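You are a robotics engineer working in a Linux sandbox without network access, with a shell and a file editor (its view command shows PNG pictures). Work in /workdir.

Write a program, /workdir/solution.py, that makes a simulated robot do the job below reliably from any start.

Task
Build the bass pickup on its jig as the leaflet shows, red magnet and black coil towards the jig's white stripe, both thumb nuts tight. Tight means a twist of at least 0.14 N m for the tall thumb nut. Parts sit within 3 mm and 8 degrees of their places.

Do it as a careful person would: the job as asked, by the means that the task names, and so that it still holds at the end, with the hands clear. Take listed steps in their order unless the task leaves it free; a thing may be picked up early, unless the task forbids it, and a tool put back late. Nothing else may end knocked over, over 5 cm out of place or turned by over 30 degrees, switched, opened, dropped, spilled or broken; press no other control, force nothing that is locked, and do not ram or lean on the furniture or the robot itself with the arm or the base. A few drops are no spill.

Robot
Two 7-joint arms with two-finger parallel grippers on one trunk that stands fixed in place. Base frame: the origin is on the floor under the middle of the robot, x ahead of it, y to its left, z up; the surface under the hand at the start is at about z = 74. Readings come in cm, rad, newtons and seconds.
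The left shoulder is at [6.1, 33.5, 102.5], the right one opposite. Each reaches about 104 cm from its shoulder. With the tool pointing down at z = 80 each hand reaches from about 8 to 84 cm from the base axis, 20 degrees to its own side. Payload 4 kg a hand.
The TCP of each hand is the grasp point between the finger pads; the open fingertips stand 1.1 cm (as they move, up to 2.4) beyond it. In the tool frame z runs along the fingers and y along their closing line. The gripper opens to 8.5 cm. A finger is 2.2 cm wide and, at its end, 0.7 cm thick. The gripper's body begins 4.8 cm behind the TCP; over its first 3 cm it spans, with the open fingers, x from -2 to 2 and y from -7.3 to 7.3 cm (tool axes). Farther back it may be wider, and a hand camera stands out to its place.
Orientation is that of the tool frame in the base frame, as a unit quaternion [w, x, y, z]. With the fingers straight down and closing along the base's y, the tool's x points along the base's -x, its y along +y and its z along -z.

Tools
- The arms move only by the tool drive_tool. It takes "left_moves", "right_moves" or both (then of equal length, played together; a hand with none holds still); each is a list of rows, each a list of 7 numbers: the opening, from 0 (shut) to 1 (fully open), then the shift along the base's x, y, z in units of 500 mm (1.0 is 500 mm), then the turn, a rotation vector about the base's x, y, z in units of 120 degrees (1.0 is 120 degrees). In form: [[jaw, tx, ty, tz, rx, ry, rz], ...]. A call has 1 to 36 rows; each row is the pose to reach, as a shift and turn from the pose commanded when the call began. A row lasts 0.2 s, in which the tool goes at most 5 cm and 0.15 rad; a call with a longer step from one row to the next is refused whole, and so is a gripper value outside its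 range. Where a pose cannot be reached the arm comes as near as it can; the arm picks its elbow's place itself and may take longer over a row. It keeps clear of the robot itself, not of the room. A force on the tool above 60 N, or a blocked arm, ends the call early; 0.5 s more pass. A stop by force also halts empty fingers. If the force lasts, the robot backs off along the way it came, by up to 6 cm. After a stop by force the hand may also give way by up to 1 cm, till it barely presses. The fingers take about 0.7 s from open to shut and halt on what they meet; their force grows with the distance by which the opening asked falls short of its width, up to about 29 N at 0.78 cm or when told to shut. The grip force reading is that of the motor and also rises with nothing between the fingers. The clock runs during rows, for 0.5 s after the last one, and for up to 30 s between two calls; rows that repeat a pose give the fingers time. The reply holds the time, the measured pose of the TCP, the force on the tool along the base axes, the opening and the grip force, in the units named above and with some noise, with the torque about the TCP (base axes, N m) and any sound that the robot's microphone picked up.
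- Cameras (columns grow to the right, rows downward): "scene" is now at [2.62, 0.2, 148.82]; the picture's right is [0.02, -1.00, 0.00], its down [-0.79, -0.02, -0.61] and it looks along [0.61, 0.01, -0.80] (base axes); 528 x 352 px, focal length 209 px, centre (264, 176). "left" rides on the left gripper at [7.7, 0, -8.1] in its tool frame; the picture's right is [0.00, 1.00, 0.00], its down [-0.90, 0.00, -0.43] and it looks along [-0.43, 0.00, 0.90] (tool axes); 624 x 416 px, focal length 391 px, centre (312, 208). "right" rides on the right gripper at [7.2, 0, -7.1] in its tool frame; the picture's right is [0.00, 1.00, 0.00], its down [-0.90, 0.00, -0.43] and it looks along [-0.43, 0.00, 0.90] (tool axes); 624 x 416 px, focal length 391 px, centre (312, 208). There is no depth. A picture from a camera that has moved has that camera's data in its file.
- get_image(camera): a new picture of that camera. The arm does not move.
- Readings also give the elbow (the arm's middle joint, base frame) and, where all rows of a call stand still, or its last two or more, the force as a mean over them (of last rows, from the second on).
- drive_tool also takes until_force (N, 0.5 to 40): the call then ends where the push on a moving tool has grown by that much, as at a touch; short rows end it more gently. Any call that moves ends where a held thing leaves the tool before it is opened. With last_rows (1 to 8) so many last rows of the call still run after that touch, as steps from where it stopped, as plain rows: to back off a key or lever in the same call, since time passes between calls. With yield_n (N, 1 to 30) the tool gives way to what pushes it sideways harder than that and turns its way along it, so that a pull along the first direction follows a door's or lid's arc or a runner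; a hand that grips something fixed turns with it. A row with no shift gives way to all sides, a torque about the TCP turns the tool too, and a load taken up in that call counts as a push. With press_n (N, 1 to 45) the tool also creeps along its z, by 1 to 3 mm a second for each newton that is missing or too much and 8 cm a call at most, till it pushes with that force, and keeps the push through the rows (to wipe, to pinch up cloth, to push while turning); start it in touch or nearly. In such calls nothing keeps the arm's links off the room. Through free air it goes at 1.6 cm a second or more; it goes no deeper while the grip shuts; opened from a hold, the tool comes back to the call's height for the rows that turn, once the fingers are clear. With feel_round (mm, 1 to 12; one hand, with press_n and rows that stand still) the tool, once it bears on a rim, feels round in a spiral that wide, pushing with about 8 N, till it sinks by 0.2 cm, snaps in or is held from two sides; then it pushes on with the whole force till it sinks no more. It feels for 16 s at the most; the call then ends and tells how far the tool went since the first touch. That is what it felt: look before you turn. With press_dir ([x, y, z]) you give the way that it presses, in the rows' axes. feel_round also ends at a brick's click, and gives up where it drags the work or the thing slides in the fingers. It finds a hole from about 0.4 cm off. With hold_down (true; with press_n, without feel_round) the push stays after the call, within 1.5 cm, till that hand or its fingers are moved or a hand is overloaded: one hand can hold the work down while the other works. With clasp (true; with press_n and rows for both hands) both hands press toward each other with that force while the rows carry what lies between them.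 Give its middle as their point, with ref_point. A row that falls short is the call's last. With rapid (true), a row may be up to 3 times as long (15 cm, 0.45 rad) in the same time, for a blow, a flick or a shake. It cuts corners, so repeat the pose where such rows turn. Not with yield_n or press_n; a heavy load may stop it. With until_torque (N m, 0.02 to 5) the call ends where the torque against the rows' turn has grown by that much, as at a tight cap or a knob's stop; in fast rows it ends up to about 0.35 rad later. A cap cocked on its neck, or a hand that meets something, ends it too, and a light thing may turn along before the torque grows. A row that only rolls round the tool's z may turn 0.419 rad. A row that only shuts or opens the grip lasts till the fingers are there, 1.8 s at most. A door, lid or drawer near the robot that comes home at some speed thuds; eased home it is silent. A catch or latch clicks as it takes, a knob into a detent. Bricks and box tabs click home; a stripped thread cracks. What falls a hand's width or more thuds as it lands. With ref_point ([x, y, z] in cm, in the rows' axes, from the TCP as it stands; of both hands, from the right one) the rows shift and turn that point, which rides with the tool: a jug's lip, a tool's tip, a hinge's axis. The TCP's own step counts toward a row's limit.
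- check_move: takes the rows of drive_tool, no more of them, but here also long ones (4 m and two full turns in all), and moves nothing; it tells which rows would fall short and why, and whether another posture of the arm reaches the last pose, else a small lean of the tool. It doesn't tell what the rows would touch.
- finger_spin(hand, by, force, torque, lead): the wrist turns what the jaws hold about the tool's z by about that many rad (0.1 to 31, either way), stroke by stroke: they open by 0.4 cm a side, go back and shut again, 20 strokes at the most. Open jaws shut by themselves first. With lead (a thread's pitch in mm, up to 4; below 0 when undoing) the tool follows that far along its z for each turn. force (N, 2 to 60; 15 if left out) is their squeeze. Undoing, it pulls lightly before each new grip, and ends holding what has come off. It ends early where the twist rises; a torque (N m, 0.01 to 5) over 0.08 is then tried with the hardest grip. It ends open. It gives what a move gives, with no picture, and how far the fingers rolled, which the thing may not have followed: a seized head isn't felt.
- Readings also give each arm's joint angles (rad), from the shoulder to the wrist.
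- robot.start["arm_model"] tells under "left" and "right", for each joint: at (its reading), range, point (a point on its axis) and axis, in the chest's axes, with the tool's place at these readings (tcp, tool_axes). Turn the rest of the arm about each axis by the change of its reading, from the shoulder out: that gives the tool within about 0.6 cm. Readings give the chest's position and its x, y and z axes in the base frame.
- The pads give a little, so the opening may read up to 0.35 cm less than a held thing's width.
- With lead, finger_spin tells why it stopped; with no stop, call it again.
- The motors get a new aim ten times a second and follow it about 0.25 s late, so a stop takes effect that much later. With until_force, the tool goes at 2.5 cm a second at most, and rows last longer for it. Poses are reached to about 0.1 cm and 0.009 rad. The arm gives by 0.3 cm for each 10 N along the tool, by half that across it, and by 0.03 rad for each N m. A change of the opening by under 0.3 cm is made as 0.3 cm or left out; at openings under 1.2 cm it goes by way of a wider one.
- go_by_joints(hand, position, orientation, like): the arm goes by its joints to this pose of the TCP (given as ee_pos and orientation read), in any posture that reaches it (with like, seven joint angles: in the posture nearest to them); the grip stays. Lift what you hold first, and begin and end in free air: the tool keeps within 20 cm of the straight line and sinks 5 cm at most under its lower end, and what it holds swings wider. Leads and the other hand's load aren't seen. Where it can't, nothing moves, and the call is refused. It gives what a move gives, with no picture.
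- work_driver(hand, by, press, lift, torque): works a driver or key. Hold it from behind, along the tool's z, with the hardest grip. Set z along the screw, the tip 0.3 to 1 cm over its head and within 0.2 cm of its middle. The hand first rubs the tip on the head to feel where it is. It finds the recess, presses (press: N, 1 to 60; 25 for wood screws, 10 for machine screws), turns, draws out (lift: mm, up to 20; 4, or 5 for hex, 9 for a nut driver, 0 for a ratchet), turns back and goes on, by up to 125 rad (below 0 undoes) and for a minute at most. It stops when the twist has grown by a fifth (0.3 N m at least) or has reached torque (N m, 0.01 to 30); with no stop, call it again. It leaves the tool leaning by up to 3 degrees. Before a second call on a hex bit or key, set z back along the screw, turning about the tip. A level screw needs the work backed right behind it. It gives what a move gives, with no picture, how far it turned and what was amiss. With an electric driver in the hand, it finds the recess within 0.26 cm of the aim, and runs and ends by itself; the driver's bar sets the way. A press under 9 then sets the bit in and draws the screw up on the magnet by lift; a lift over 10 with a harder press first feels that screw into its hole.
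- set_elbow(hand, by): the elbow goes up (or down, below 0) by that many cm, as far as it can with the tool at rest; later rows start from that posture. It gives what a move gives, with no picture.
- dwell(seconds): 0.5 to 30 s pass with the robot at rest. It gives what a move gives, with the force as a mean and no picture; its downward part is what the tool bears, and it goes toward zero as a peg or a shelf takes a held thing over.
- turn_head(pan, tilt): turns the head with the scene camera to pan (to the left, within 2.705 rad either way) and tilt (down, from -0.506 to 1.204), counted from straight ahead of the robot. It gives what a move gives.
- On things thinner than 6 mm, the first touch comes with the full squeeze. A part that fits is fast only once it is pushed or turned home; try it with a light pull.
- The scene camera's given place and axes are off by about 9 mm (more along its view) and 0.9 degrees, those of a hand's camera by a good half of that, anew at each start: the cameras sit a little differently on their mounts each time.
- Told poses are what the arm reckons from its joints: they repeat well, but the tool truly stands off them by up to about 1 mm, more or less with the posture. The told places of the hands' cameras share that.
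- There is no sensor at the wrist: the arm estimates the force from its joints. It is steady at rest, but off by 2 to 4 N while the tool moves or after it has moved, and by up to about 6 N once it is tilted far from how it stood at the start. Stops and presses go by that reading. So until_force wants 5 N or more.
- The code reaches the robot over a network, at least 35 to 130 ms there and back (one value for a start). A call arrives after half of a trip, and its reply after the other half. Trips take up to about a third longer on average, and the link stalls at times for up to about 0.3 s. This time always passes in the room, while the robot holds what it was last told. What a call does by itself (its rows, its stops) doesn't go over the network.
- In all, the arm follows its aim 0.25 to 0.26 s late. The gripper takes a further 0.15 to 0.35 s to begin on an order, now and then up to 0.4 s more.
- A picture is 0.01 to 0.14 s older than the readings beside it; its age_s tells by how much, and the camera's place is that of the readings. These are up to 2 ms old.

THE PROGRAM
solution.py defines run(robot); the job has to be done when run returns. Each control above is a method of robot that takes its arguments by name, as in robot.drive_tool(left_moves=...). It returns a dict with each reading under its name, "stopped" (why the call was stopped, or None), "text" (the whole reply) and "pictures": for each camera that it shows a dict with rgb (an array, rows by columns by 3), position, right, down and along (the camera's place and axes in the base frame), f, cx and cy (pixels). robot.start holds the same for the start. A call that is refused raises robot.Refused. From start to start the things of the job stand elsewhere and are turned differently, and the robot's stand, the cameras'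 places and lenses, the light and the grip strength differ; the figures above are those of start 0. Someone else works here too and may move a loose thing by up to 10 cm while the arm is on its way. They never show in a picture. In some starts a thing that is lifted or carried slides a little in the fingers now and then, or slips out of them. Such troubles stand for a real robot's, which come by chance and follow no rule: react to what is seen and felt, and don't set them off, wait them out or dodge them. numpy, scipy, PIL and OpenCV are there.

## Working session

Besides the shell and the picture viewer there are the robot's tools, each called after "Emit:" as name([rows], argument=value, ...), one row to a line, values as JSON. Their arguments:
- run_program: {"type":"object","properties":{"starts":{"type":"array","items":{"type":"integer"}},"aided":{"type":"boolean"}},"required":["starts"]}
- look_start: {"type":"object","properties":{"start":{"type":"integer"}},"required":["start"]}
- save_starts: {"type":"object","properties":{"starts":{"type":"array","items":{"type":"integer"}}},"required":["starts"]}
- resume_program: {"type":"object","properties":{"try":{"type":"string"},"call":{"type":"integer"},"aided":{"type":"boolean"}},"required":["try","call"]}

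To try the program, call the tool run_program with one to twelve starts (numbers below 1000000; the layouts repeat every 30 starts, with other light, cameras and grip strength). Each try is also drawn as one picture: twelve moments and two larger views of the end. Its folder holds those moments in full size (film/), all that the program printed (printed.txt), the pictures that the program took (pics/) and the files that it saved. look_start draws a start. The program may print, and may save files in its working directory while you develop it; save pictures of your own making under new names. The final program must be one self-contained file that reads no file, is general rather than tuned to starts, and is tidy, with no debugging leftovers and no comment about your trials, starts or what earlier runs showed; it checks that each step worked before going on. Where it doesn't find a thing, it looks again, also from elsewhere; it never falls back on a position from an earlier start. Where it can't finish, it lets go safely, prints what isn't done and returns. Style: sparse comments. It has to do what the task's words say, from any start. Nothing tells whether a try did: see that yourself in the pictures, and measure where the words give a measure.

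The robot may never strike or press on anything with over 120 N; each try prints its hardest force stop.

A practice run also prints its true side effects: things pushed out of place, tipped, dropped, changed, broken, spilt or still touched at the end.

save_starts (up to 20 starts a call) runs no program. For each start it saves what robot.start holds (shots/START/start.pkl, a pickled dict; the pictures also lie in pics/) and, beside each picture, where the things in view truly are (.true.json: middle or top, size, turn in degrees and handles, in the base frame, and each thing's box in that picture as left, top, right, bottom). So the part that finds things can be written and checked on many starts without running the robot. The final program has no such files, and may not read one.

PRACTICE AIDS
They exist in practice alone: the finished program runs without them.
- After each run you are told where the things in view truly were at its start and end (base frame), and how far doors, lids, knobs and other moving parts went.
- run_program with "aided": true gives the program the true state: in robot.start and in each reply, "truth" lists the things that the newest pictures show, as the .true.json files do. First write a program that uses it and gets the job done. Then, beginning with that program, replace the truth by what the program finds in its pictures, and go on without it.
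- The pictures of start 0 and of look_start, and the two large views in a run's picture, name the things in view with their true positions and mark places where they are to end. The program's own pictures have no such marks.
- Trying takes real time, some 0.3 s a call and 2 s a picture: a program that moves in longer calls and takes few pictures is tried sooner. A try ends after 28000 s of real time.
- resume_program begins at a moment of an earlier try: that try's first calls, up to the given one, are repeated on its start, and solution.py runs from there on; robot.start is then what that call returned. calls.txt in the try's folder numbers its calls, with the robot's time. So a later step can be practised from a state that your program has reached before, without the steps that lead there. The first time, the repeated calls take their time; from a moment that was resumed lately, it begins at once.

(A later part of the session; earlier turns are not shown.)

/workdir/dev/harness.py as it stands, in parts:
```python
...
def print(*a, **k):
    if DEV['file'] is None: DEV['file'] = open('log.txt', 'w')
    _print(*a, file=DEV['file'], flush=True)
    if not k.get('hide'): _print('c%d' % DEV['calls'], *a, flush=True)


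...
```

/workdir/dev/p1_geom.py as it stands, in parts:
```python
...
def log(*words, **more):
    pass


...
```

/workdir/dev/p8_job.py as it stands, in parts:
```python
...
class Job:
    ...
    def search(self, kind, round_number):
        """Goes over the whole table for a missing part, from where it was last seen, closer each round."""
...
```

Emit:
run_program(starts=[35,179,150,169,172,130,132,133], aided=true)

```text
start 35: the program ran to its end; ended at 1337 s after 478 calls; force stops 0; side effects: none; picture: runs/031_start35/film.png
truly, at the start (base frame, cm): brass base plate middle [46.3, 23.8, 76.4], turned 141.0 degrees; red bar magnet middle [44.1, 15.1, 75.3], turned -77.0 degrees; black coil middle [71.6, -22.9, 74.7], turned 78.0 degrees; pole piece middle [49.5, -13.4, 75.2], turned -178.0 degrees; pole piece middle [58.6, -30.8, 76.0], turned 154.0 degrees; pole piece middle [44.6, -6.3, 75.2], turned -67.0 degrees; pole piece middle [61.2, -27.0, 76.0], turned -174.0 degrees; blue bar magnet middle [71.0, 17.1, 74.5], turned 61.0 degrees; cream coil middle [66.8, -9.6, 74.7], turned 120.0 degrees; pole piece middle [68.3, -0.3, 75.2], turned -57.0 degrees; pole piece middle [62.6, 4.1, 75.2], turned 79.0 degrees; pole piece middle [62.2, 1.4, 75.2], turned -164.0 degrees; pole piece middle [29.8, -20.5, 75.2], turned -14.0 degrees; pickup cover middle [42.5, 1.8, 75.6], turned 11.0 degrees; tall thumb nut middle [36.2, -6.5, 74.8], turned 157.0 degrees; tall thumb nut middle [80.2, -34.2, 74.8], turned -2.0 degrees
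truly, at the end (base frame, cm): brass base plate middle [56.6, -5.9, 76.8], turned 90.0 degrees; pickup cover middle [56.7, -6.1, 77.0], turned 90.0 degrees; tall thumb nut middle [56.6, 0.4, 77.9], turned 175.0 degrees; tall thumb nut middle [56.6, -12.4, 77.9], turned 12.0 degrees; new valve middle [55.4, 49.7, 83.6], turned -90.0 degrees; burnt valve middle [56.6, 35.5, 79.1], turned -90.0 degrees; valve cage middle [55.4, 56.2, 84.7], turned -90.0 degrees; valve holding block middle [56.6, 35.5, 75.0], turned -90.0 degrees; pole piece board middle [57.6, -30.1, 74.8], turned -93.0 degrees; cover board middle [54.7, 17.0, 74.7], turned -88.0 degrees; valve amplifier middle [59.8, 56.0, 82.7], turned -90.0 degrees
truly, parts that move: valve amplifier tone knob turns from 0 (shut) to 300 (open) degrees: 0 at the start, 0 to 0 on the way, 0 at the end; valve amplifier volume knob turns from 0 (shut) to 300 (open) degrees: 0 at the start, 0 to 0 on the way, 0 at the end
c105 the fingers missed the blue magnet; looking again
c478 The pickup is built.
c478 real time 1419 s, cpu 110 s

start 179: the program ran to its end; ended at 1461 s after 485 calls; force stops 0; side effects: none; picture: runs/031_start179/film.png
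truly, at the start (base frame, cm): brass base plate middle [53.9, 8.9, 76.4], turned 0.0 degrees; red bar magnet middle [62.5, 16.2, 75.3], turned -7.0 degrees; black coil middle [66.3, -35.3, 75.5], turned -113.0 degrees; pole piece middle [39.1, -14.2, 75.2], turned 26.0 degrees; pole piece middle [47.8, -7.9, 75.2], turned 145.0 degrees; pole piece middle [49.1, -11.2, 75.2], turned 156.0 degrees; pole piece middle [53.7, -1.5, 75.2], turned 99.0 degrees; blue bar magnet middle [76.1, 6.8, 74.5], turned -44.0 degrees; cream coil middle [74.7, -5.4, 74.7], turned 164.0 degrees; pole piece middle [74.7, -27.1, 76.0], turned -172.0 degrees; pole piece middle [50.6, -5.0, 75.2], turned 111.0 degrees; pole piece middle [46.1, -0.3, 75.2], turned 159.0 degrees; pole piece middle [53.4, -15.3, 75.2], turned -108.0 degrees; pickup cover middle [44.0, 25.5, 76.3], turned 119.0 degrees; tall thumb nut middle [51.0, -26.5, 75.2], turned 168.0 degrees; tall thumb nut middle [72.1, -40.1, 75.6], turned -2.0 degrees
truly, at the end (base frame, cm): brass base plate middle [61.6, -5.9, 76.8], turned -90.0 degrees; pole piece middle [60.4, -7.0, 77.6], turned 101.0 degrees; pole piece middle [62.8, -8.9, 77.6], turned -169.0 degrees; pole piece middle [60.4, -8.9, 77.6], turned -89.0 degrees; pole piece middle [62.7, -5.1, 77.6], turned 168.0 degrees; pole piece middle [62.8, -7.0, 77.6], turned -37.0 degrees; pickup cover middle [61.6, -6.1, 77.0], turned 90.0 degrees; tall thumb nut middle [61.6, 0.4, 77.9], turned 100.0 degrees; tall thumb nut middle [61.6, -12.4, 77.9], turned -111.0 degrees; new valve middle [60.4, 49.7, 83.6], turned -90.0 degrees; red cage nut middle [60.4, 56.2, 91.0], turned -90.0 degrees; burnt valve middle [61.6, 35.5, 79.1], turned -90.0 degrees; valve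 cage middle [60.4, 56.2, 84.7], turned -90.0 degrees; valve amplifier tone knob middle [55.3, 56.5, 77.2], turned to 0.0 degrees (shut 0.0, open 300.0); valve holding block middle [61.6, 35.5, 75.0], turned -90.0 degrees; pole piece board middle [63.8, -30.6, 74.8], turned -99.0 degrees
truly, parts that move: valve amplifier tone knob turns from 0 (shut) to 300 (open) degrees: 0 at the start, 0 to 0 on the way, 0 at the end
c372 the right arm refuses a move: it found no way there; nothing moved; looking again
c485 The pickup is built.
c485 real time 1484 s, cpu 110 s

start 150: the program ran to its end; ended at 1324 s after 481 calls; force stops 0; side effects: none; picture: runs/031_start150/film.png
truly, at the start (base frame, cm): brass base plate middle [57.1, -4.6, 75.6], turned -105.0 degrees; red bar magnet middle [75.2, 29.4, 75.0], turned 55.0 degrees; black coil middle [72.4, -10.3, 74.7], turned 93.0 degrees; pole piece middle [47.1, -3.6, 75.2], turned -67.0 degrees; pole piece middle [70.4, -22.7, 76.0], turned 166.0 degrees; pole piece middle [79.2, -37.4, 76.0], turned 158.0 degrees; pole piece middle [71.4, -30.9, 76.0], turned 158.0 degrees; blue bar magnet middle [70.8, 9.8, 75.3], turned -179.0 degrees; cream coil middle [77.1, 0.7, 74.7], turned -141.0 degrees; pole piece middle [66.2, -18.9, 75.2], turned -178.0 degrees; pole piece middle [53.8, 6.6, 75.2], turned -171.0 degrees; pole piece middle [70.1, -38.2, 76.0], turned 79.0 degrees; pole piece middle [79.5, -12.8, 75.2], turned 12.0 degrees; pickup cover middle [60.3, 23.7, 76.4], turned 141.0 degrees; tall thumb nut middle [87.5, -27.4, 74.8], turned 44.0 degrees; tall thumb nut middle [49.5, -39.1, 74.8], turned -100.0 degrees
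truly, at the end (base frame, cm): brass base plate middle [66.6, -6.0, 76.8], turned -90.0 degrees; black coil middle [65.4, -6.0, 77.1], turned 90.0 degrees; pole piece middle [65.4, -3.2, 77.6], turned -12.0 degrees; pole piece middle [67.7, -7.0, 77.6], turned -111.0 degrees; pole piece middle [65.4, -8.9, 77.6], turned -103.0 degrees; pole piece middle [65.4, -5.1, 77.6], turned -123.0 degrees; cream coil middle [67.7, -6.0, 77.1], turned -90.0 degrees; pole piece middle [67.7, -5.1, 77.6], turned -96.0 degrees; pole piece middle [67.8, -8.9, 77.6], turned -119.0 degrees; pole piece middle [65.4, -7.0, 77.6], turned 169.0 degrees; pickup cover middle [66.6, -6.1, 77.0], turned 90.0 degrees; tall thumb nut middle [66.6, 0.4, 77.9], turned -15.0 degrees; tall thumb nut middle [66.6, -12.4, 77.9], turned -13.0 degrees; new valve middle [65.4, 49.7, 83.6], turned -90.0 degrees; red cage nut middle [65.4, 56.2, 91.0], turned -90.0 degrees; burnt valve middle [66.6, 35.5, 79.1], turned -90.0 degrees
c481 The pickup is built.
c481 real time 1196 s, cpu 121 s

start 169: the program ran to its end; ended at 1805 s after 537 calls; force stops 0; side effects: none; picture: runs/031_start169/film.png
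truly, at the start (base frame, cm): brass base plate middle [52.4, 10.0, 76.8], turned 102.0 degrees; red bar magnet middle [63.9, 8.7, 75.3], turned 72.0 degrees; black coil middle [47.2, -16.2, 75.1], turned -105.0 degrees; pole piece middle [46.5, -4.6, 75.2], turned 28.0 degrees; pole piece middle [46.7, -8.2, 75.2], turned -34.0 degrees; pole piece middle [67.4, -27.4, 76.0], turned -153.0 degrees; pole piece middle [37.5, -22.9, 75.2], turned 109.0 degrees; blue bar magnet middle [72.0, -6.7, 74.5], turned -27.0 degrees; cream coil middle [64.0, -20.2, 75.5], turned 85.0 degrees; pole piece middle [41.6, -41.2, 75.2], turned -55.0 degrees; pole piece middle [60.4, -17.7, 75.2], turned 94.0 degrees; pole piece middle [39.8, -36.4, 75.2], turned 22.0 degrees; pole piece middle [43.0, -30.6, 75.2], turned -171.0 degrees; pickup cover middle [36.6, 20.4, 76.1], turned 121.0 degrees; tall thumb nut middle [43.1, 1.2, 74.8], turned -65.0 degrees; tall thumb nut middle [72.8, -20.2, 74.8], turned 37.0 degrees
truly, at the end (base frame, cm): brass base plate middle [56.6, -5.9, 76.8], turned 90.0 degrees; pole piece middle [55.5, -3.1, 77.6], turned 169.0 degrees; pickup cover middle [56.5, -6.1, 77.0], turned 90.0 degrees; tall thumb nut middle [56.6, -12.4, 77.9], turned 53.0 degrees; tall thumb nut middle [56.6, 0.4, 77.9], turned 35.0 degrees; burnt valve middle [56.6, 35.5, 79.1], turned -90.0 degrees; valve cage middle [55.4, 56.2, 84.7], turned -90.0 degrees; valve holding block middle [56.6, 35.5, 75.0], turned -90.0 degrees; pole piece board middle [58.5, -27.5, 74.8], turned -90.0 degrees; cover board middle [52.0, 16.4, 74.7], turned -84.0 degrees; valve amplifier middle [59.8, 56.0, 82.7], turned -90.0 degrees
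truly, parts that move: valve amplifier tone knob turns from 0 (shut) to 300 (open) degrees: 0 at the start, 0 to 0 on the way, 0 at the end
c123 the right arm finds no way to [ 46. -16.  81.]; looking again
c386 the thumb nut slipped out of the fingers; looking again
c537 The pickup is built.
c537 real time 2492 s, cpu 133 s

start 172: the program ran to its end; ended at 1193 s after 441 calls; force stops 0; side effects: none; picture: runs/031_start172/film.png
truly, at the start (base frame, cm): brass base plate middle [61.7, 22.1, 76.9], turned -145.0 degrees; red bar magnet middle [75.8, 3.2, 74.5], turned -13.0 degrees; black coil middle [75.4, -9.3, 74.7], turned 96.0 degrees; pole piece middle [48.3, -42.0, 75.2], turned 148.0 degrees; pole piece middle [79.1, -29.1, 75.2], turned -143.0 degrees; pole piece middle [70.6, -20.5, 76.0], turned 26.0 degrees; blue bar magnet middle [77.2, 26.1, 74.5], turned 96.0 degrees; cream coil middle [65.2, -26.1, 75.5], turned -24.0 degrees; pole piece middle [66.6, -41.6, 75.2], turned -136.0 degrees; pole piece middle [70.0, 0.2, 75.2], turned -94.0 degrees; pole piece middle [69.8, -35.8, 76.0], turned -1.0 degrees; pickup cover middle [43.9, 20.2, 76.2], turned 131.0 degrees; tall thumb nut middle [46.7, -9.3, 74.8], turned 174.0 degrees; tall thumb nut middle [79.0, -36.1, 74.8], turned 52.0 degrees; pole piece board middle [63.6, -27.5, 74.8], turned -90.0 degrees; cover board middle [58.2, 16.5, 74.7], turned -91.0 degrees
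truly, at the end (base frame, cm): brass base plate middle [61.6, -6.0, 76.8], turned -90.0 degrees; red bar magnet middle [60.5, -6.1, 75.9], turned -90.0 degrees; blue bar magnet middle [62.7, -6.0, 75.9], turned 91.0 degrees; pole piece middle [62.7, -3.2, 77.6], turned -25.0 degrees; pole piece middle [62.7, -7.1, 77.6], turned -55.0 degrees; pickup cover middle [61.6, -6.1, 77.0], turned 90.0 degrees; tall thumb nut middle [61.6, 0.4, 77.9], turned 24.0 degrees; tall thumb nut middle [61.6, -12.4, 77.9], turned 26.0 degrees; new valve middle [60.4, 49.7, 83.6], turned -90.0 degrees; red cage nut middle [60.4, 56.2, 91.0], turned -90.0 degrees; burnt valve middle [61.6, 35.5, 79.1], turned -90.0 degrees; valve cage middle [60.4, 56.2, 84.7], turned -90.0 degrees; valve amplifier tone knob middle [55.3, 56.5, 77.2], turned to 0.0 degrees (shut 0.0, open 300.0); valve holding block middle [61.6, 35.5, 75.0], turned -90.0 degrees; valve amplifier volume knob middle [55.3, 62.2, 77.2], turned to 0.0 degrees (shut 0.0, open 300.0); pole piece board middle [63.6, -27.5, 74.8], turned -90.0 degrees
truly, parts that move: valve amplifier tone knob turns from 0 (shut) to 300 (open) degrees: 0 at the start, 0 to 0 on the way, 0 at the end; valve amplifier volume knob turns from 0 (shut) to 300 (open) degrees: 0 at the start, 0 to 0 on the way, 0 at the end
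c441 The pickup is built.
c441 real time 1079 s, cpu 101 s

start 130: the program ran to its end; ended at 1677 s after 485 calls; force stops 0; side effects: none; picture: runs/031_start130/film.png
truly, at the start (base frame, cm): brass base plate middle [61.9, 20.2, 76.4], turned -8.0 degrees; red bar magnet middle [74.1, 29.0, 74.5], turned 134.0 degrees; black coil middle [47.2, -29.5, 74.7], turned 153.0 degrees; pole piece middle [75.9, -9.3, 75.2], turned -117.0 degrees; pole piece middle [48.9, -0.2, 75.2], turned -9.0 degrees; pole piece middle [84.2, -10.7, 75.2], turned -40.0 degrees; pole piece middle [70.5, -31.7, 76.0], turned 3.0 degrees; blue bar magnet middle [82.5, -4.2, 74.5], turned 89.0 degrees; cream coil middle [82.3, -30.6, 75.2], turned 52.0 degrees; pole piece middle [47.4, -44.6, 75.2], turned -136.0 degrees; pole piece middle [48.2, -37.4, 75.2], turned 155.0 degrees; pole piece middle [49.7, -22.9, 75.2], turned 44.0 degrees; pole piece middle [73.1, -43.8, 75.2], turned 8.0 degrees; pickup cover middle [51.7, -9.6, 75.6], turned 21.0 degrees; tall thumb nut middle [75.9, -15.9, 74.8], turned 134.0 degrees; tall thumb nut middle [76.0, -22.3, 75.2], turned 57.0 degrees
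truly, at the end (base frame, cm): brass base plate middle [66.7, -10.9, 76.8], turned -90.0 degrees; red bar magnet middle [65.6, -11.0, 75.9], turned -90.0 degrees; black coil middle [65.5, -11.0, 77.1], turned -90.0 degrees; pole piece middle [67.8, -12.0, 77.6], turned 80.0 degrees; cream coil middle [67.8, -11.0, 77.1], turned 90.0 degrees; pole piece middle [65.5, -8.2, 77.6], turned -102.0 degrees; pickup cover middle [66.7, -11.1, 77.0], turned 90.0 degrees; tall thumb nut middle [66.6, -4.6, 77.9], turned 35.0 degrees; tall thumb nut middle [66.6, -17.4, 77.9], turned -107.0 degrees; red cage nut middle [65.4, 51.2, 91.0], turned -90.0 degrees; new valve middle [65.4, 44.7, 83.6], turned -90.0 degrees; valve amplifier tone knob middle [60.3, 51.5, 77.2], turned to 0.0 degrees (shut 0.0, open 300.0); valve cage middle [65.4, 51.2, 84.7], turned -90.0 degrees; valve amplifier volume knob middle [60.3, 57.2, 77.2], turned to 0.0 degrees (shut 0.0, open 300.0); burnt valve middle [66.6, 30.5, 79.1], turned -90.0 degrees; valve holding block middle [66.6, 30.5, 75.0], turned -90.0 degrees
truly, parts that move: valve amplifier tone knob turns from 0 (shut) to 300 (open) degrees: 0 at the start, 0 to 0 on the way, 0 at the end; valve amplifier volume knob turns from 0 (shut) to 300 (open) degrees: 0 at the start, 0 to 0 on the way, 0 at the end
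c485 The pickup is built.
c485 real time 1701 s, cpu 107 s

start 132: the program ran to its end; ended at 1378 s after 463 calls; force stops 0; side effects: none; picture: runs/031_start132/film.png
truly, at the start (base frame, cm): brass base plate middle [50.1, -13.4, 75.6], turned -36.0 degrees; red bar magnet middle [36.5, -5.5, 74.5], turned -152.0 degrees; black coil middle [72.6, -4.9, 74.7], turned -169.0 degrees; pole piece middle [71.2, -13.2, 75.2], turned -104.0 degrees; pole piece middle [70.1, -9.3, 75.2], turned 27.0 degrees; pole piece middle [69.2, -0.8, 75.2], turned -180.0 degrees; pole piece middle [43.4, -1.6, 75.2], turned -62.0 degrees; blue bar magnet middle [78.3, 8.0, 74.5], turned 124.0 degrees; cream coil middle [65.0, -34.0, 75.5], turned 87.0 degrees; pole piece middle [40.9, -33.1, 75.2], turned 143.0 degrees; pole piece middle [74.3, -12.8, 75.2], turned 100.0 degrees; pole piece middle [58.1, -47.0, 75.2], turned 59.0 degrees; pole piece middle [73.2, -21.3, 75.2], turned 148.0 degrees; pickup cover middle [56.0, 17.9, 76.4], turned 30.0 degrees; tall thumb nut middle [71.9, -45.7, 74.8], turned 79.0 degrees; tall thumb nut middle [72.1, -17.1, 74.8], turned -162.0 degrees
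truly, at the end (base frame, cm): brass base plate middle [61.6, -11.0, 76.8], turned -90.0 degrees; red bar magnet middle [60.5, -11.0, 75.9], turned -90.0 degrees; black coil middle [60.5, -11.0, 77.1], turned -90.0 degrees; pole piece middle [62.7, -10.1, 77.6], turned -36.0 degrees; pole piece middle [62.7, -8.2, 77.6], turned 95.0 degrees; pole piece middle [60.4, -10.1, 77.6], turned -11.0 degrees; blue bar magnet middle [62.8, -11.0, 75.9], turned 90.0 degrees; pickup cover middle [61.7, -11.1, 77.0], turned 90.0 degrees; tall thumb nut middle [61.6, -4.6, 77.9], turned 28.0 degrees; tall thumb nut middle [61.6, -17.4, 77.9], turned 30.0 degrees; red cage nut middle [60.4, 51.2, 91.0], turned -90.0 degrees; new valve middle [60.4, 44.7, 83.6], turned -90.0 degrees; valve cage middle [60.4, 51.2, 84.7], turned -90.0 degrees; valve amplifier tone knob middle [55.3, 51.5, 77.2], turned to 0.0 degrees (shut 0.0, open 300.0); burnt valve middle [61.6, 30.5, 79.1], turned -90.0 degrees; valve amplifier volume knob middle [55.3, 57.2, 77.2], turned to 0.0 degrees (shut 0.0, open 300.0)
truly, parts that move: valve amplifier tone knob turns from 0 (shut) to 300 (open) degrees: 0 at the start, 0 to 0 on the way, 0 at the end; valve amplifier volume knob turns from 0 (shut) to 300 (open) degrees: 0 at the start, 0 to 0 on the way, 0 at the end
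c463 The pickup is built.
c463 real time 1443 s, cpu 107 s

start 133: the program ran to its end; ended at 1378 s after 467 calls; force stops 0; side effects: none; picture: runs/031_start133/film.png
truly, at the start (base frame, cm): brass base plate middle [49.1, -0.2, 75.6], turned -155.0 degrees; red bar magnet middle [58.3, -3.3, 74.5], turned 5.0 degrees; black coil middle [57.5, -42.6, 74.7], turned 176.0 degrees; pole piece middle [77.9, -22.1, 76.0], turned -122.0 degrees; pole piece middle [64.2, 6.0, 75.2], turned -147.0 degrees; pole piece middle [71.8, -14.2, 75.2], turned -36.0 degrees; pole piece middle [51.7, -8.7, 75.2], turned 170.0 degrees; blue bar magnet middle [67.9, 11.6, 75.3], turned -44.0 degrees; cream coil middle [39.2, -22.5, 74.7], turned 14.0 degrees; pole piece middle [47.8, -36.4, 75.2], turned 46.0 degrees; pole piece middle [57.0, -12.8, 75.2], turned 103.0 degrees; pickup cover middle [46.0, 22.7, 76.1], turned -143.0 degrees; tall thumb nut middle [79.5, -7.7, 74.8], turned -37.0 degrees; tall thumb nut middle [67.2, -38.0, 75.2], turned -97.0 degrees; cover board middle [62.4, 18.3, 74.7], turned -87.0 degrees; pole piece board middle [70.7, -28.9, 74.8], turned -96.0 degrees
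truly, at the end (base frame, cm): brass base plate middle [66.6, -6.0, 76.8], turned 90.0 degrees; red bar magnet middle [65.5, -5.9, 75.9], turned 90.0 degrees; pole piece middle [67.8, -3.2, 77.6], turned -100.0 degrees; pole piece middle [67.8, -5.1, 77.6], turned 78.0 degrees; pole piece middle [67.7, -8.9, 77.6], turned -124.0 degrees; blue bar magnet middle [67.8, -6.0, 75.9], turned -90.0 degrees; pole piece middle [65.4, -8.9, 77.6], turned -62.0 degrees; pole piece middle [67.8, -7.0, 77.6], turned 169.0 degrees; pickup cover middle [66.6, -6.1, 77.0], turned -90.0 degrees; tall thumb nut middle [66.6, -12.4, 77.9], turned 30.0 degrees; tall thumb nut middle [66.6, 0.4, 77.9], turned 16.0 degrees; new valve middle [65.4, 49.7, 83.6], turned -90.0 degrees; red cage nut middle [65.4, 56.2, 91.0], turned -90.0 degrees; burnt valve middle [66.6, 35.5, 79.1], turned -90.0 degrees; valve amplifier tone knob middle [60.3, 56.5, 77.2], turned to 0.0 degrees (shut 0.0, open 300.0); valve cage middle [65.4, 56.2, 84.7], turned -90.0 degrees
truly, parts that move: valve amplifier tone knob turns from 0 (shut) to 300 (open) degrees: 0 at the start, 0 to 0 on the way, 0 at the end
c467 The pickup is built.
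c467 real time 1468 s, cpu 113 s
```

```bash
cd /workdir; cat > /tmp/nuts.py <<'E'
import re,glob,sys
for f in sorted(glob.glob('/workdir/runs/%s_start*/log.txt'%sys.argv[1])):
    L=open(f).read().split('\n'); start={}; out={}; last=[]; prev=''
    for l in L:
        m=re.search(r'T\[\[\[([\d.-]+) ([\d.-]+) ([\d.-]+)\] ([\d.-]+)',l)
        if ' check True' in l and 'thumb nut' in prev and m: start[round(float(m[2]))]=float(m[4]); out[round(float(m[2]))]=[]
        if ' ran ' in l: last.append('r' if '[None]' in l else 'R!')
        if ' spun ' in l:
            t=re.search(r'about ([\d.]+)',l); last.append('ASK'+l.split()[2] if 'asked' in l else 's'+t[1] if t else 'air' if 'nothing' in l else '-')
        if ' tightened ' in l and m:
            k=min(start,key=lambda k:abs(k-float(m[2]))); out[k].append('%s:%d d%s'%(','.join(last),(start[k]-float(m[4])+120)%360-120,l.split()[4])); last=[]
        prev=l
    g=[float(l.split()[4]) for l in L if ' gripped ' in l]
    if out: print(f.split('/')[3],'F%.0f'%g[-1],' | '.join('  '.join(v) for v in out.values()))
E
python3 /tmp/nuts.py 031
show(){ awk -F'[c ]' -v a=$2 -v b=$3 '/^c/{n=$2+0} n>=a && n<=b' runs/$1/log.txt | grep -v "base \|error\| load \|board\|sits" | cut -c1-200; echo; }; show 031_start35 92 125; show 031_start179 355 395; show 031_start169 112 140
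```

```text
031_start130 F22 r,r,-,-,-,-,ASK0.17:82 d0.33  -,-,ASK0.22:82 d0.47 | r,r,-,-,-,ASK0.19:36 d0.50  -,-,-,ASK0.19:41 d0.39
031_start132 F28 r,r,ASK0.25:79 d0.41  ASK0.25:76 d0.40 | r,r,-,-,ASK0.22:37 d0.49  -,-,ASK0.22:42 d0.50
031_start133 F27 r,r,-,ASK0.25:89 d0.39  -,ASK0.25:89 d0.44 | r,r,-,-,ASK0.22:36 d0.44  -,ASK0.25:41 d0.47
031_start150 F43 r,r,ASK0.25:63 d0.38  ASK0.25:63 d0.48 | r,r,ASK0.25:34 d0.46  ASK0.25:41 d0.49
031_start169 F30 r,r,-,air,-,ASK0.19:84 d0.50  -,-,-,-,ASK0.17:83 d0.43 | r,r,-,-,-,ASK0.19:37 d0.51  -,-,-,ASK0.19:43 d0.50
031_start172 F43 r,r,ASK0.25:47 d0.39  ASK0.25:47 d0.52 | r,r,ASK0.25:31 d0.46  ASK0.25:33 d0.43
031_start179 F29 r,r,-,-,-,ASK0.19:139 d0.45  -,ASK0.25:139 d0.36 | r,r,ASK0.25:28 d0.45  -,-,-,ASK0.19:36 d0.45
031_start35 F39 r,r,ASK0.25:84 d0.46  ASK0.25:84 d0.29 | r,r,ASK0.25:30 d0.44  ASK0.25:37 d0.47
c96 check True  T[[[55.60 -6.00 75.90] -90.00 0]] <o011=c94> <o012=c96>
c96 PLAN blue magnet [70.94 17.1  74.01] seat left 0.64 0.03 1.08 2.88 0.11 
c101 inspect blue magnet [0.71] 0.69 [0.03 -0.01 -0.04|-0.001 -0.001 -0.001]  T[[[71.00 17.10 74.50] 61.00 0]] <o013=c99> <o014=c101>
c102 descended [0.10 0.07 0.04|0.003 0.000 -0.002] False 2.85 
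c104 gripped 0.00 1.08 30.90 [1.90 0.30 -1.00] 
the fingers missed the blue magnet; looking again
c112 gone blue magnet 0.04 [71.01 17.27 73.99] 
c112 candidate blue magnet 0 0.73 0.42 [80.26 20.49 73.98] 
c112 looked again [70.94 17.1  74.99] [0 0 0 0 0 0 0 0]  <o015=c108> <o016=c110> <o017=c112>
c112 PLAN blue magnet [80.26 20.49 73.98] aside left 4.58 10.01 7.40 8.50 0.00 
c114 inspect blue magnet [0.59] 0.71 [-0.03 -0.05 -0.01|0.000 0.001 0.000]  T[[[80.20 20.50 74.50] 61.00 0]] <o018=c114>
c115 descended [0.01 -0.03 -0.02|-0.001 0.007 0.001] False 8.48 
c116 gripped 7.39 7.40 38.90 [-0.60 0.60 1.00] 
c121 set down False [-0.10 0.04 -0.01|-0.000 0.005 -0.005] [1.10 0.20 -1.10] 
c123 PLAN blue magnet [ 38.   -16.    73.99] seat right 0.33 0.00 1.08 2.88 0.11 

c357 check True  T[[[61.60 0.40 78.40] -121.00 0]] <o094=c355> <o095=c357>
c357 PLAN thumb nut [ 72.1  -40.01  74.78] turn right 1.61 43.63 1.96 3.76 0.00 
c357 via clearing right False None [12.28 -38.83 -3.45|0.287 -0.732 -0.776] 
c359 swing 
c362 via clearing right False None [-0.22 -5.99 -4.51|0.002 -0.001 0.000] 
c366 inspect thumb nut [0.61] 0.59 [-0.02 -0.02 0.05|0.000 0.004 -0.001]  T[[[72.10 -40.10 75.60] -2.00 81]] <o096=c362> <o097=c366>
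c367 descended [0.01 -0.02 -0.01|-0.000 -0.003 0.002] False 3.77 
c368 gripped 2.00 1.96 28.60 [-1.60 -0.30 0.20] 
c369 via clearing right True None [-21.58 31.45 0.99|-1.080 1.115 1.304] 
c371 swing 
the right arm refuses a move: it found no way there; nothing moved; looking again
c374 set down True [0.02 0.06 -0.05|-0.001 -0.000 -0.001] [0.60 -1.50 1.30] 
c382 looked again [ 72.1  -40.01  74.97] [0 0 0 0 0 0 0 0]  <o098=c378> <o099=c380> <o100=c382>
c388 looked again [ 48.   -10.    74.97] [0 0 0 0 0 0 0 0]  <o101=c384> <o102=c386> <o103=c388>
c394 looked again [ 50.   -12.    74.97] [0 0 0 0 0 0 0 0]  <o104=c390> <o105=c392> <o106=c394>
c394 PLAN thumb nut [ 49.92 -11.99  73.95] seat right 0.01 0.02 1.96 3.76 0.00 

c116 check True  T[[[57.80 -6.10 75.90] -90.00 0]] <o018=c114> <o019=c116>
c116 PLAN black coil [ 47.59 -16.42  74.49] seat right 1.04 28.92 2.15 3.95 0.00 
c116 via clearing right False None [-10.81 -8.56 -2.92|-0.054 -0.511 -0.259] 
c118 swing 
c121 via clearing right False None [5.06 -1.34 -1.57|-0.001 0.004 0.002] 
the right arm finds no way to [ 46. -16.  81.]; looking again
c130 looked again [ 47.59 -16.42  74.97] [0 0 0 0 0 0 0 0]  <o020=c126> <o021=c128> <o022=c130>
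c130 PLAN black coil [ 47.56 -16.41  74.44] seat left 1.18 27.79 2.15 3.95 0.00 
c135 inspect black coil [0.78] 0.73 [0.01 -0.08 -0.01|-0.013 -0.051 0.004]  T[[[47.20 -16.20 75.10] -105.00 30]] <o023=c133> <o024=c135>
c136 descended [-0.00 0.05 0.06|0.004 0.003 -0.006] False 3.95 
c137 gripped 2.13 2.15 29.50 [0.20 1.00 -0.30] 
```

```bash
cd /workdir; python3 dev/final.py >/dev/null; awk 'length>124{print NR": "$0}' solution.py; grep -n "#" solution.py
```

```text
610:             blocked = (q + step - self.limits[:, 1] > -0.07) & (step > 0) | (q + step - self.limits[:, 0] < 0.07) & (step < 0)
736:         reply = self.call(self.robot.finger_spin, hand=self.side, by=angle, force=squeeze, torque=torque, lead=10 * THREAD_PITCH)
845:         self.holds, self.spare_holds, self.presses, self.turning_holds = list(fitting), list(spare), list(sliding), list(turning)
891:             t = max((self.pose @ own @ self.lie.rest @ twin @ inv(lie.rest) for own in self.lie.twins for twin in self.kind.upright.twins),
957:         holds(2.15, 0.9, (0.3,), ALONG, STEEP, cost=2) + holds(2.3, 0.9, (0.6,), (0, 2, -2), FEW, rolls=(11, -11), cost=2.5),
959:     Lie(make_coil(), 2, 2.15, holds(1.4, 1.8, (1.2, 0.8), ALONG), holds(1.4, 1.7, (1.0,), ALONG, STEEP, cost=2), presses(0, 2.15),
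968:         holds(0.94, 1.9, (1.2,), (0,), (30, 40), cost=1.5) + holds(0.94, 2.25, (1.9,), (0,), (0, 20, -20, 40, -40), cost=2.5)),
970:         holds(2.4, 0.47, (0.15, 0.35), (0,), yaws=(90,), cost=1.0) + holds(0.94, 0.47, (0.12,), (0, 0.6, -0.6), STEEP, cost=2),
971:         presses(0, 0.94), holds(0.94, 0.47, (0.1,), (0.55,), (-48, -52)), pose((-1.2, 0, 0.47), turn(np.pi / 2 * Y)), True, make_glint())]
990: CREAM = Kind("cream coil", lambda light, red, yellow: (light > 1.3) & (yellow < 0.35), COIL_LIES, entry=BLACK.entry, drop=1.3, falls_home=1.2)
1000:            *((POLE, coil, ((k - 1.5) * PITCH, y, COIL_SEAT)) for coil, y in ((CREAM, ROW), (BLACK, -ROW)) for k in range(4)),
1051:         mask = cv2.morphologyEx(mask.astype(np.uint8), cv2.MORPH_OPEN, cv2.getStructuringElement(cv2.MORPH_ELLIPSE, (15, 15)))
1196:         return np.maximum(self.boards.heights(points, self.table), self.solids(furniture=False, loose=False).heights(points, 0))
1224:         sunk = apply(result.pose, lie.middle)[2] < apply(rest, lie.middle)[2] and rest[2, 3] < self.table + BOARD + 0.1 and level
1239:                     starts += [self.settled(lie, t @ pose(0.4 * way * X)), self.settled(lie, t) @ pose(0.4 * Z, turn(0.35 * way * Y))]
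1242:                     starts += [t @ pose(rotation=turn(way * tilt)) for tilt in (0.14 * X, 0.3 * X, 0.08 * Y) if best.score < 0.6]
1243:             rival = max((self.refine(Thing(thing.kind, lie, start), views, sigmas, thing) for start in starts), key=lambda rival: rival.score)
1254:             if other not in (thing, instead_of) and np.linalg.norm(other.position - thing.position) < other.lie.radius + thing.lie.radius + 4:
1264:                     & (np.linalg.norm(apart, axis=2) < 0.4 * view.f / np.linalg.norm(thing.position - view.camera[:3, 3]))).any(1)
1268:             sums += [np.bincount(side, weights, 4) for weights in (own * match_edges(view, uv, normal, 1.0)[2], own, 0.6 + 0 * own)]
1298:             for _, chart, point, yaw in scan(charts, lie, 2 + 2 * kind.count, 0.2, lie.colour or kind.colour)[:8 + 8 * kind.count]:
1316:             refuted = sum(other.kind is thing.kind and np.linalg.norm(other.position - thing.position) < 1.0 for other in self.phantoms)
1331:             if self.missing(kind) and len(tried) < 4 and guess.score > 0.15 and guess not in self.things and not self.crowded(guess) \
1347:                 best, lie = max(((fit(lie.shape, flat(*middle, self.table, np.radians(degrees + way)), views, LEVEL, COARSE), lie)
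1362:                     for _, _, point, yaw in scan(charts, tray.lie, 3, 0.08, yaws=yaw_of(tray.pose) + np.arange(-0.3, 0.3, 0.025))
1367:                     if tray.lie.shape.distance(apply(inv(tray.pose), thing.outline * (1, 1, 0) + (self.table + 0.4) * Z)).max() < 0:
1541:         best = cheapest([(hold.cost + 0.4 * (hand.side == "left"), (hand, hold)) for hand in self.hands for hold in options], rate)
1557:             if len(chosen) < count and space[i] > 2.0 and reach[i] < 64 and all(np.linalg.norm(grid[i] - grid[k]) > 7 for k in chosen):
1580:             onward = self.best_pick(self.hands[1], Thing(thing.kind, thing.lie, spot), hold, solids) if thing.lie.turning_holds else (0,)
1596:             blocked = np.mean([(gaps(move, share) < np.minimum(gaps(move, 0), 0.3) - 0.06).any() for share in np.linspace(0.1, 1, 10)])
1601:             pick = cheapest([(hold.cost, (hand, there, hold, solids)) for hand in self.hands for hold in lie.holds[::4] + lie.spare_holds[::3]],
1605:                                       lambda option: self.rate_press(*option, (level, nudged(level, move / 2), goal), solids))
1627:             self.room.clearance(tool, (gap, plan.hold.width), Shape().add(other.lie.shape, other.pose, edges=False))[0] < 0.1
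1737:             for yaws, slants in (((65, 45, 90), (0.45, 0.25, 0)), ((-65, -45, -90), (0.45, 0.25, 0)), ((0, 25, -25), (0.1, -0.2, -0.45))):
1823:         seen = fit(jig.lie.shape, jig.pose, views, (0.1, 0.1, 0.08, 0.002, 0.002, 0.004), MEDIUM, room.solids([jig], furniture=False))
1837:         return shown and off < 0.25 and skew < 0.07 and heights.max() < proud and heights.min() > -0.27 - RUN * (seat.kind is NUT), result
1863:             if home or pressed or not nearly or kind in (PLATE, NUT) or kind is POLE and (offset[2] < 0.2 or result.score < 0.4):
1879:         best = max((room.refine(Thing(kind, kind.upright, start), views) for start in starts), key=lambda rival: rival.score)
1938:         hand.drive(between(hand.tool, pose((*end[:2, 3], hand.tool[2, 3]), end[:3, :3]), 0.25, 0.03), press_n=8, press_dir=[0, 0, -1])
1955:             shifts, turns = ((0.25, 0.06, 0.15), (0.012, 0.08, 0.012)) if wide else ((0.12, 0.05, 0.08), (0.008, 0.04, 0.008))
1957:             steps = [pose(d * axis) for d in (-0.7, 0.7) for axis in (X, Z)] + [pose(rotation=turn(a * Y)) for a in (-0.4, -0.2, 0.2, 0.4)]
1991:             hand.carry(between(hand.tool, level, 0.3, 0.03) + between(level, shifted(goal, height * Z) @ load.tool, 0.3), until_force=TOUCH)
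2025:         hand.drive([nudged(hand.tool, np.array(step)) for step in steps] + [hand.tool], rest=2, press_n=12, press_dir=[0, 0, -1])
2053:                    for tool in (shifted(place @ twin @ hold, height * Z) for twin in seat.kind.upright.twins[::3] + [flat(0, 0, 0, np.pi)])]
2063:         hand.drive(between(hand.tool, shifted(tool, 1.5 * Z), 0.4) + between(shifted(tool, 1.5 * Z), shifted(tool, -0.6 * Z), 0.1),
2123:             hand.carry(between(hand.tool, shifted(hand.tool, (self.room.table - hand.tool[2, 3]) * Z), 0.3), until_force=TOUCH)
17:# ---------------------------------------------------------------- geometry
216:# ---------------------------------------------------------------- fitting shapes to pictures
382:# ---------------------------------------------------------------- the things
539:# ---------------------------------------------------------------- arms
803:# ---------------------------------------------------------------- how the parts lie and are held
996:# Each part in the leaflet's order, the thing that takes it, and its place on the jig.
1005:# ---------------------------------------------------------------- finding things
1164:# ---------------------------------------------------------------- what is on the table
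1423:# ---------------------------------------------------------------- planning
1689:# ---------------------------------------------------------------- the job
1692:# The twists asked of a nut in turn, in N m: less each time that the fingers slip, but always over the 0.14 needed.
1716:    # ------------------------------------------------------------ looking
1899:    # ------------------------------------------------------------ handling
1951:            # A round part seen end-on does not show its depth, so one that has slid has to be taken anew.
2213:            # Each nut is tried a second time, since the cover settles under the other one.
```

```bash
cd /workdir; awk 'length>120 && length<=124{print NR": "$0}' solution.py; cp -r dev dev_ctx7
```

```text
769:         clearing = np.array([np.clip(middle[0], 42, 52), np.clip(middle[1], -25 if self.sign < 0 else -5, 12), TABLE + 12])
818: def holds(width, level, lows, alongs, leans=(0, 10, -10, 20, -20, 30, -30), yaws=(0,), across=0.0, rolls=(0,), cost=0.0):
946:               for hold in holds(0.38, 1.9, (0.6, 1.2), (POST,), (0, 10, -10, 20, -20), (side * way + 90, side * way - 90),
988: BLUE = Kind("blue magnet", lambda light, red, yellow: (red < -0.12) & (yellow < -0.2), MAGNET_LIES, entry=0.3, drop=0.45)
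1041:         self.points = np.stack(np.meshgrid(np.arange(32, 100, self.CELL), np.arange(-70, 60, self.CELL), [z]), -1)[:, :, 0]
1080:     spectra = fft.rfft2(np.array([np.pad(chart.edges, [(0, 0), *((0, a - b) for a, b in zip(size, chart.edges.shape[1:]))])
1099:             share = cv2.GaussianBlur(colour(*chart.tones).astype(np.float32), (0, 0), SCALE * min(0.15 * lie.radius, 0.3))
1206:         z, a, b = optimize.linprog([1, *lie.middle[:2]], -np.column_stack([np.ones(len(under)), lie.sole[:, :2]]), -under,
1265:             middle, end = view.pixels(apply(thing.pose, thing.lie.middle + np.array([0 * X, Z if thing.lie.round else X])))
1318:             if self.missing(thing.kind) and thing.score > least and thing not in self.things and not self.crowded(thing):
1387:             self.furniture.add(valve.grown(0.15).solid(23, 28, 0, 0, 18.5, (3, 21.5)), flat(*best.pose[:3, 3]), edges=False)
1619:         if None in strains or any(self.room.clearance(t @ twin @ hold.tool, [hold.width], solids)[0] < 0.15 for t in poses):
1625:         poses = (plan.grasp, plan.opening), (shifted(plan.goal, plan.drop * Z) @ plan.hold.tool, plan.hold.width + RELEASE)
1647:         stuck = [thing for thing in self.room.loose(seat.kind) if seat.misses % 3 == 2 and self.room.on_jig(thing.position)]
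1739:                     view = self.view_of(hand, point, distance, [(inward + yaw, slant) for slant in slants for yaw in yaws])
1878:             starts.append(shifted(seat.pose, (kind.entry - 0.1) * Z) @ flat(0, 0, 0, yaw) @ pose(rotation=turn(lean * Y)))
1936:         hand.drive(between(hand.tool, over, 0.5) + between(over, shifted(plan.grasp, -0.7 * Z), 0.15), until_force=TOUCH)
2024:         steps = [(0.12 * np.cos(a), 0.12 * np.sin(a), 0, 0, 0, 0.015 * np.sin(a / 3)) for a in np.arange(30) * np.pi / 5]
2031:         hand.drive(between(hand.tool, shifted(hand.tool, 2.5 * up), 0.5) + [shifted(hand.tool, 2.5 * up + 1.5 * Z)], rest=1)
2041:         hand.carry(between(hand.tool, level, 0.3, 0.03) + between(level, shifted(level, -1.1 * Z), 0.3), until_force=TOUCH)
```

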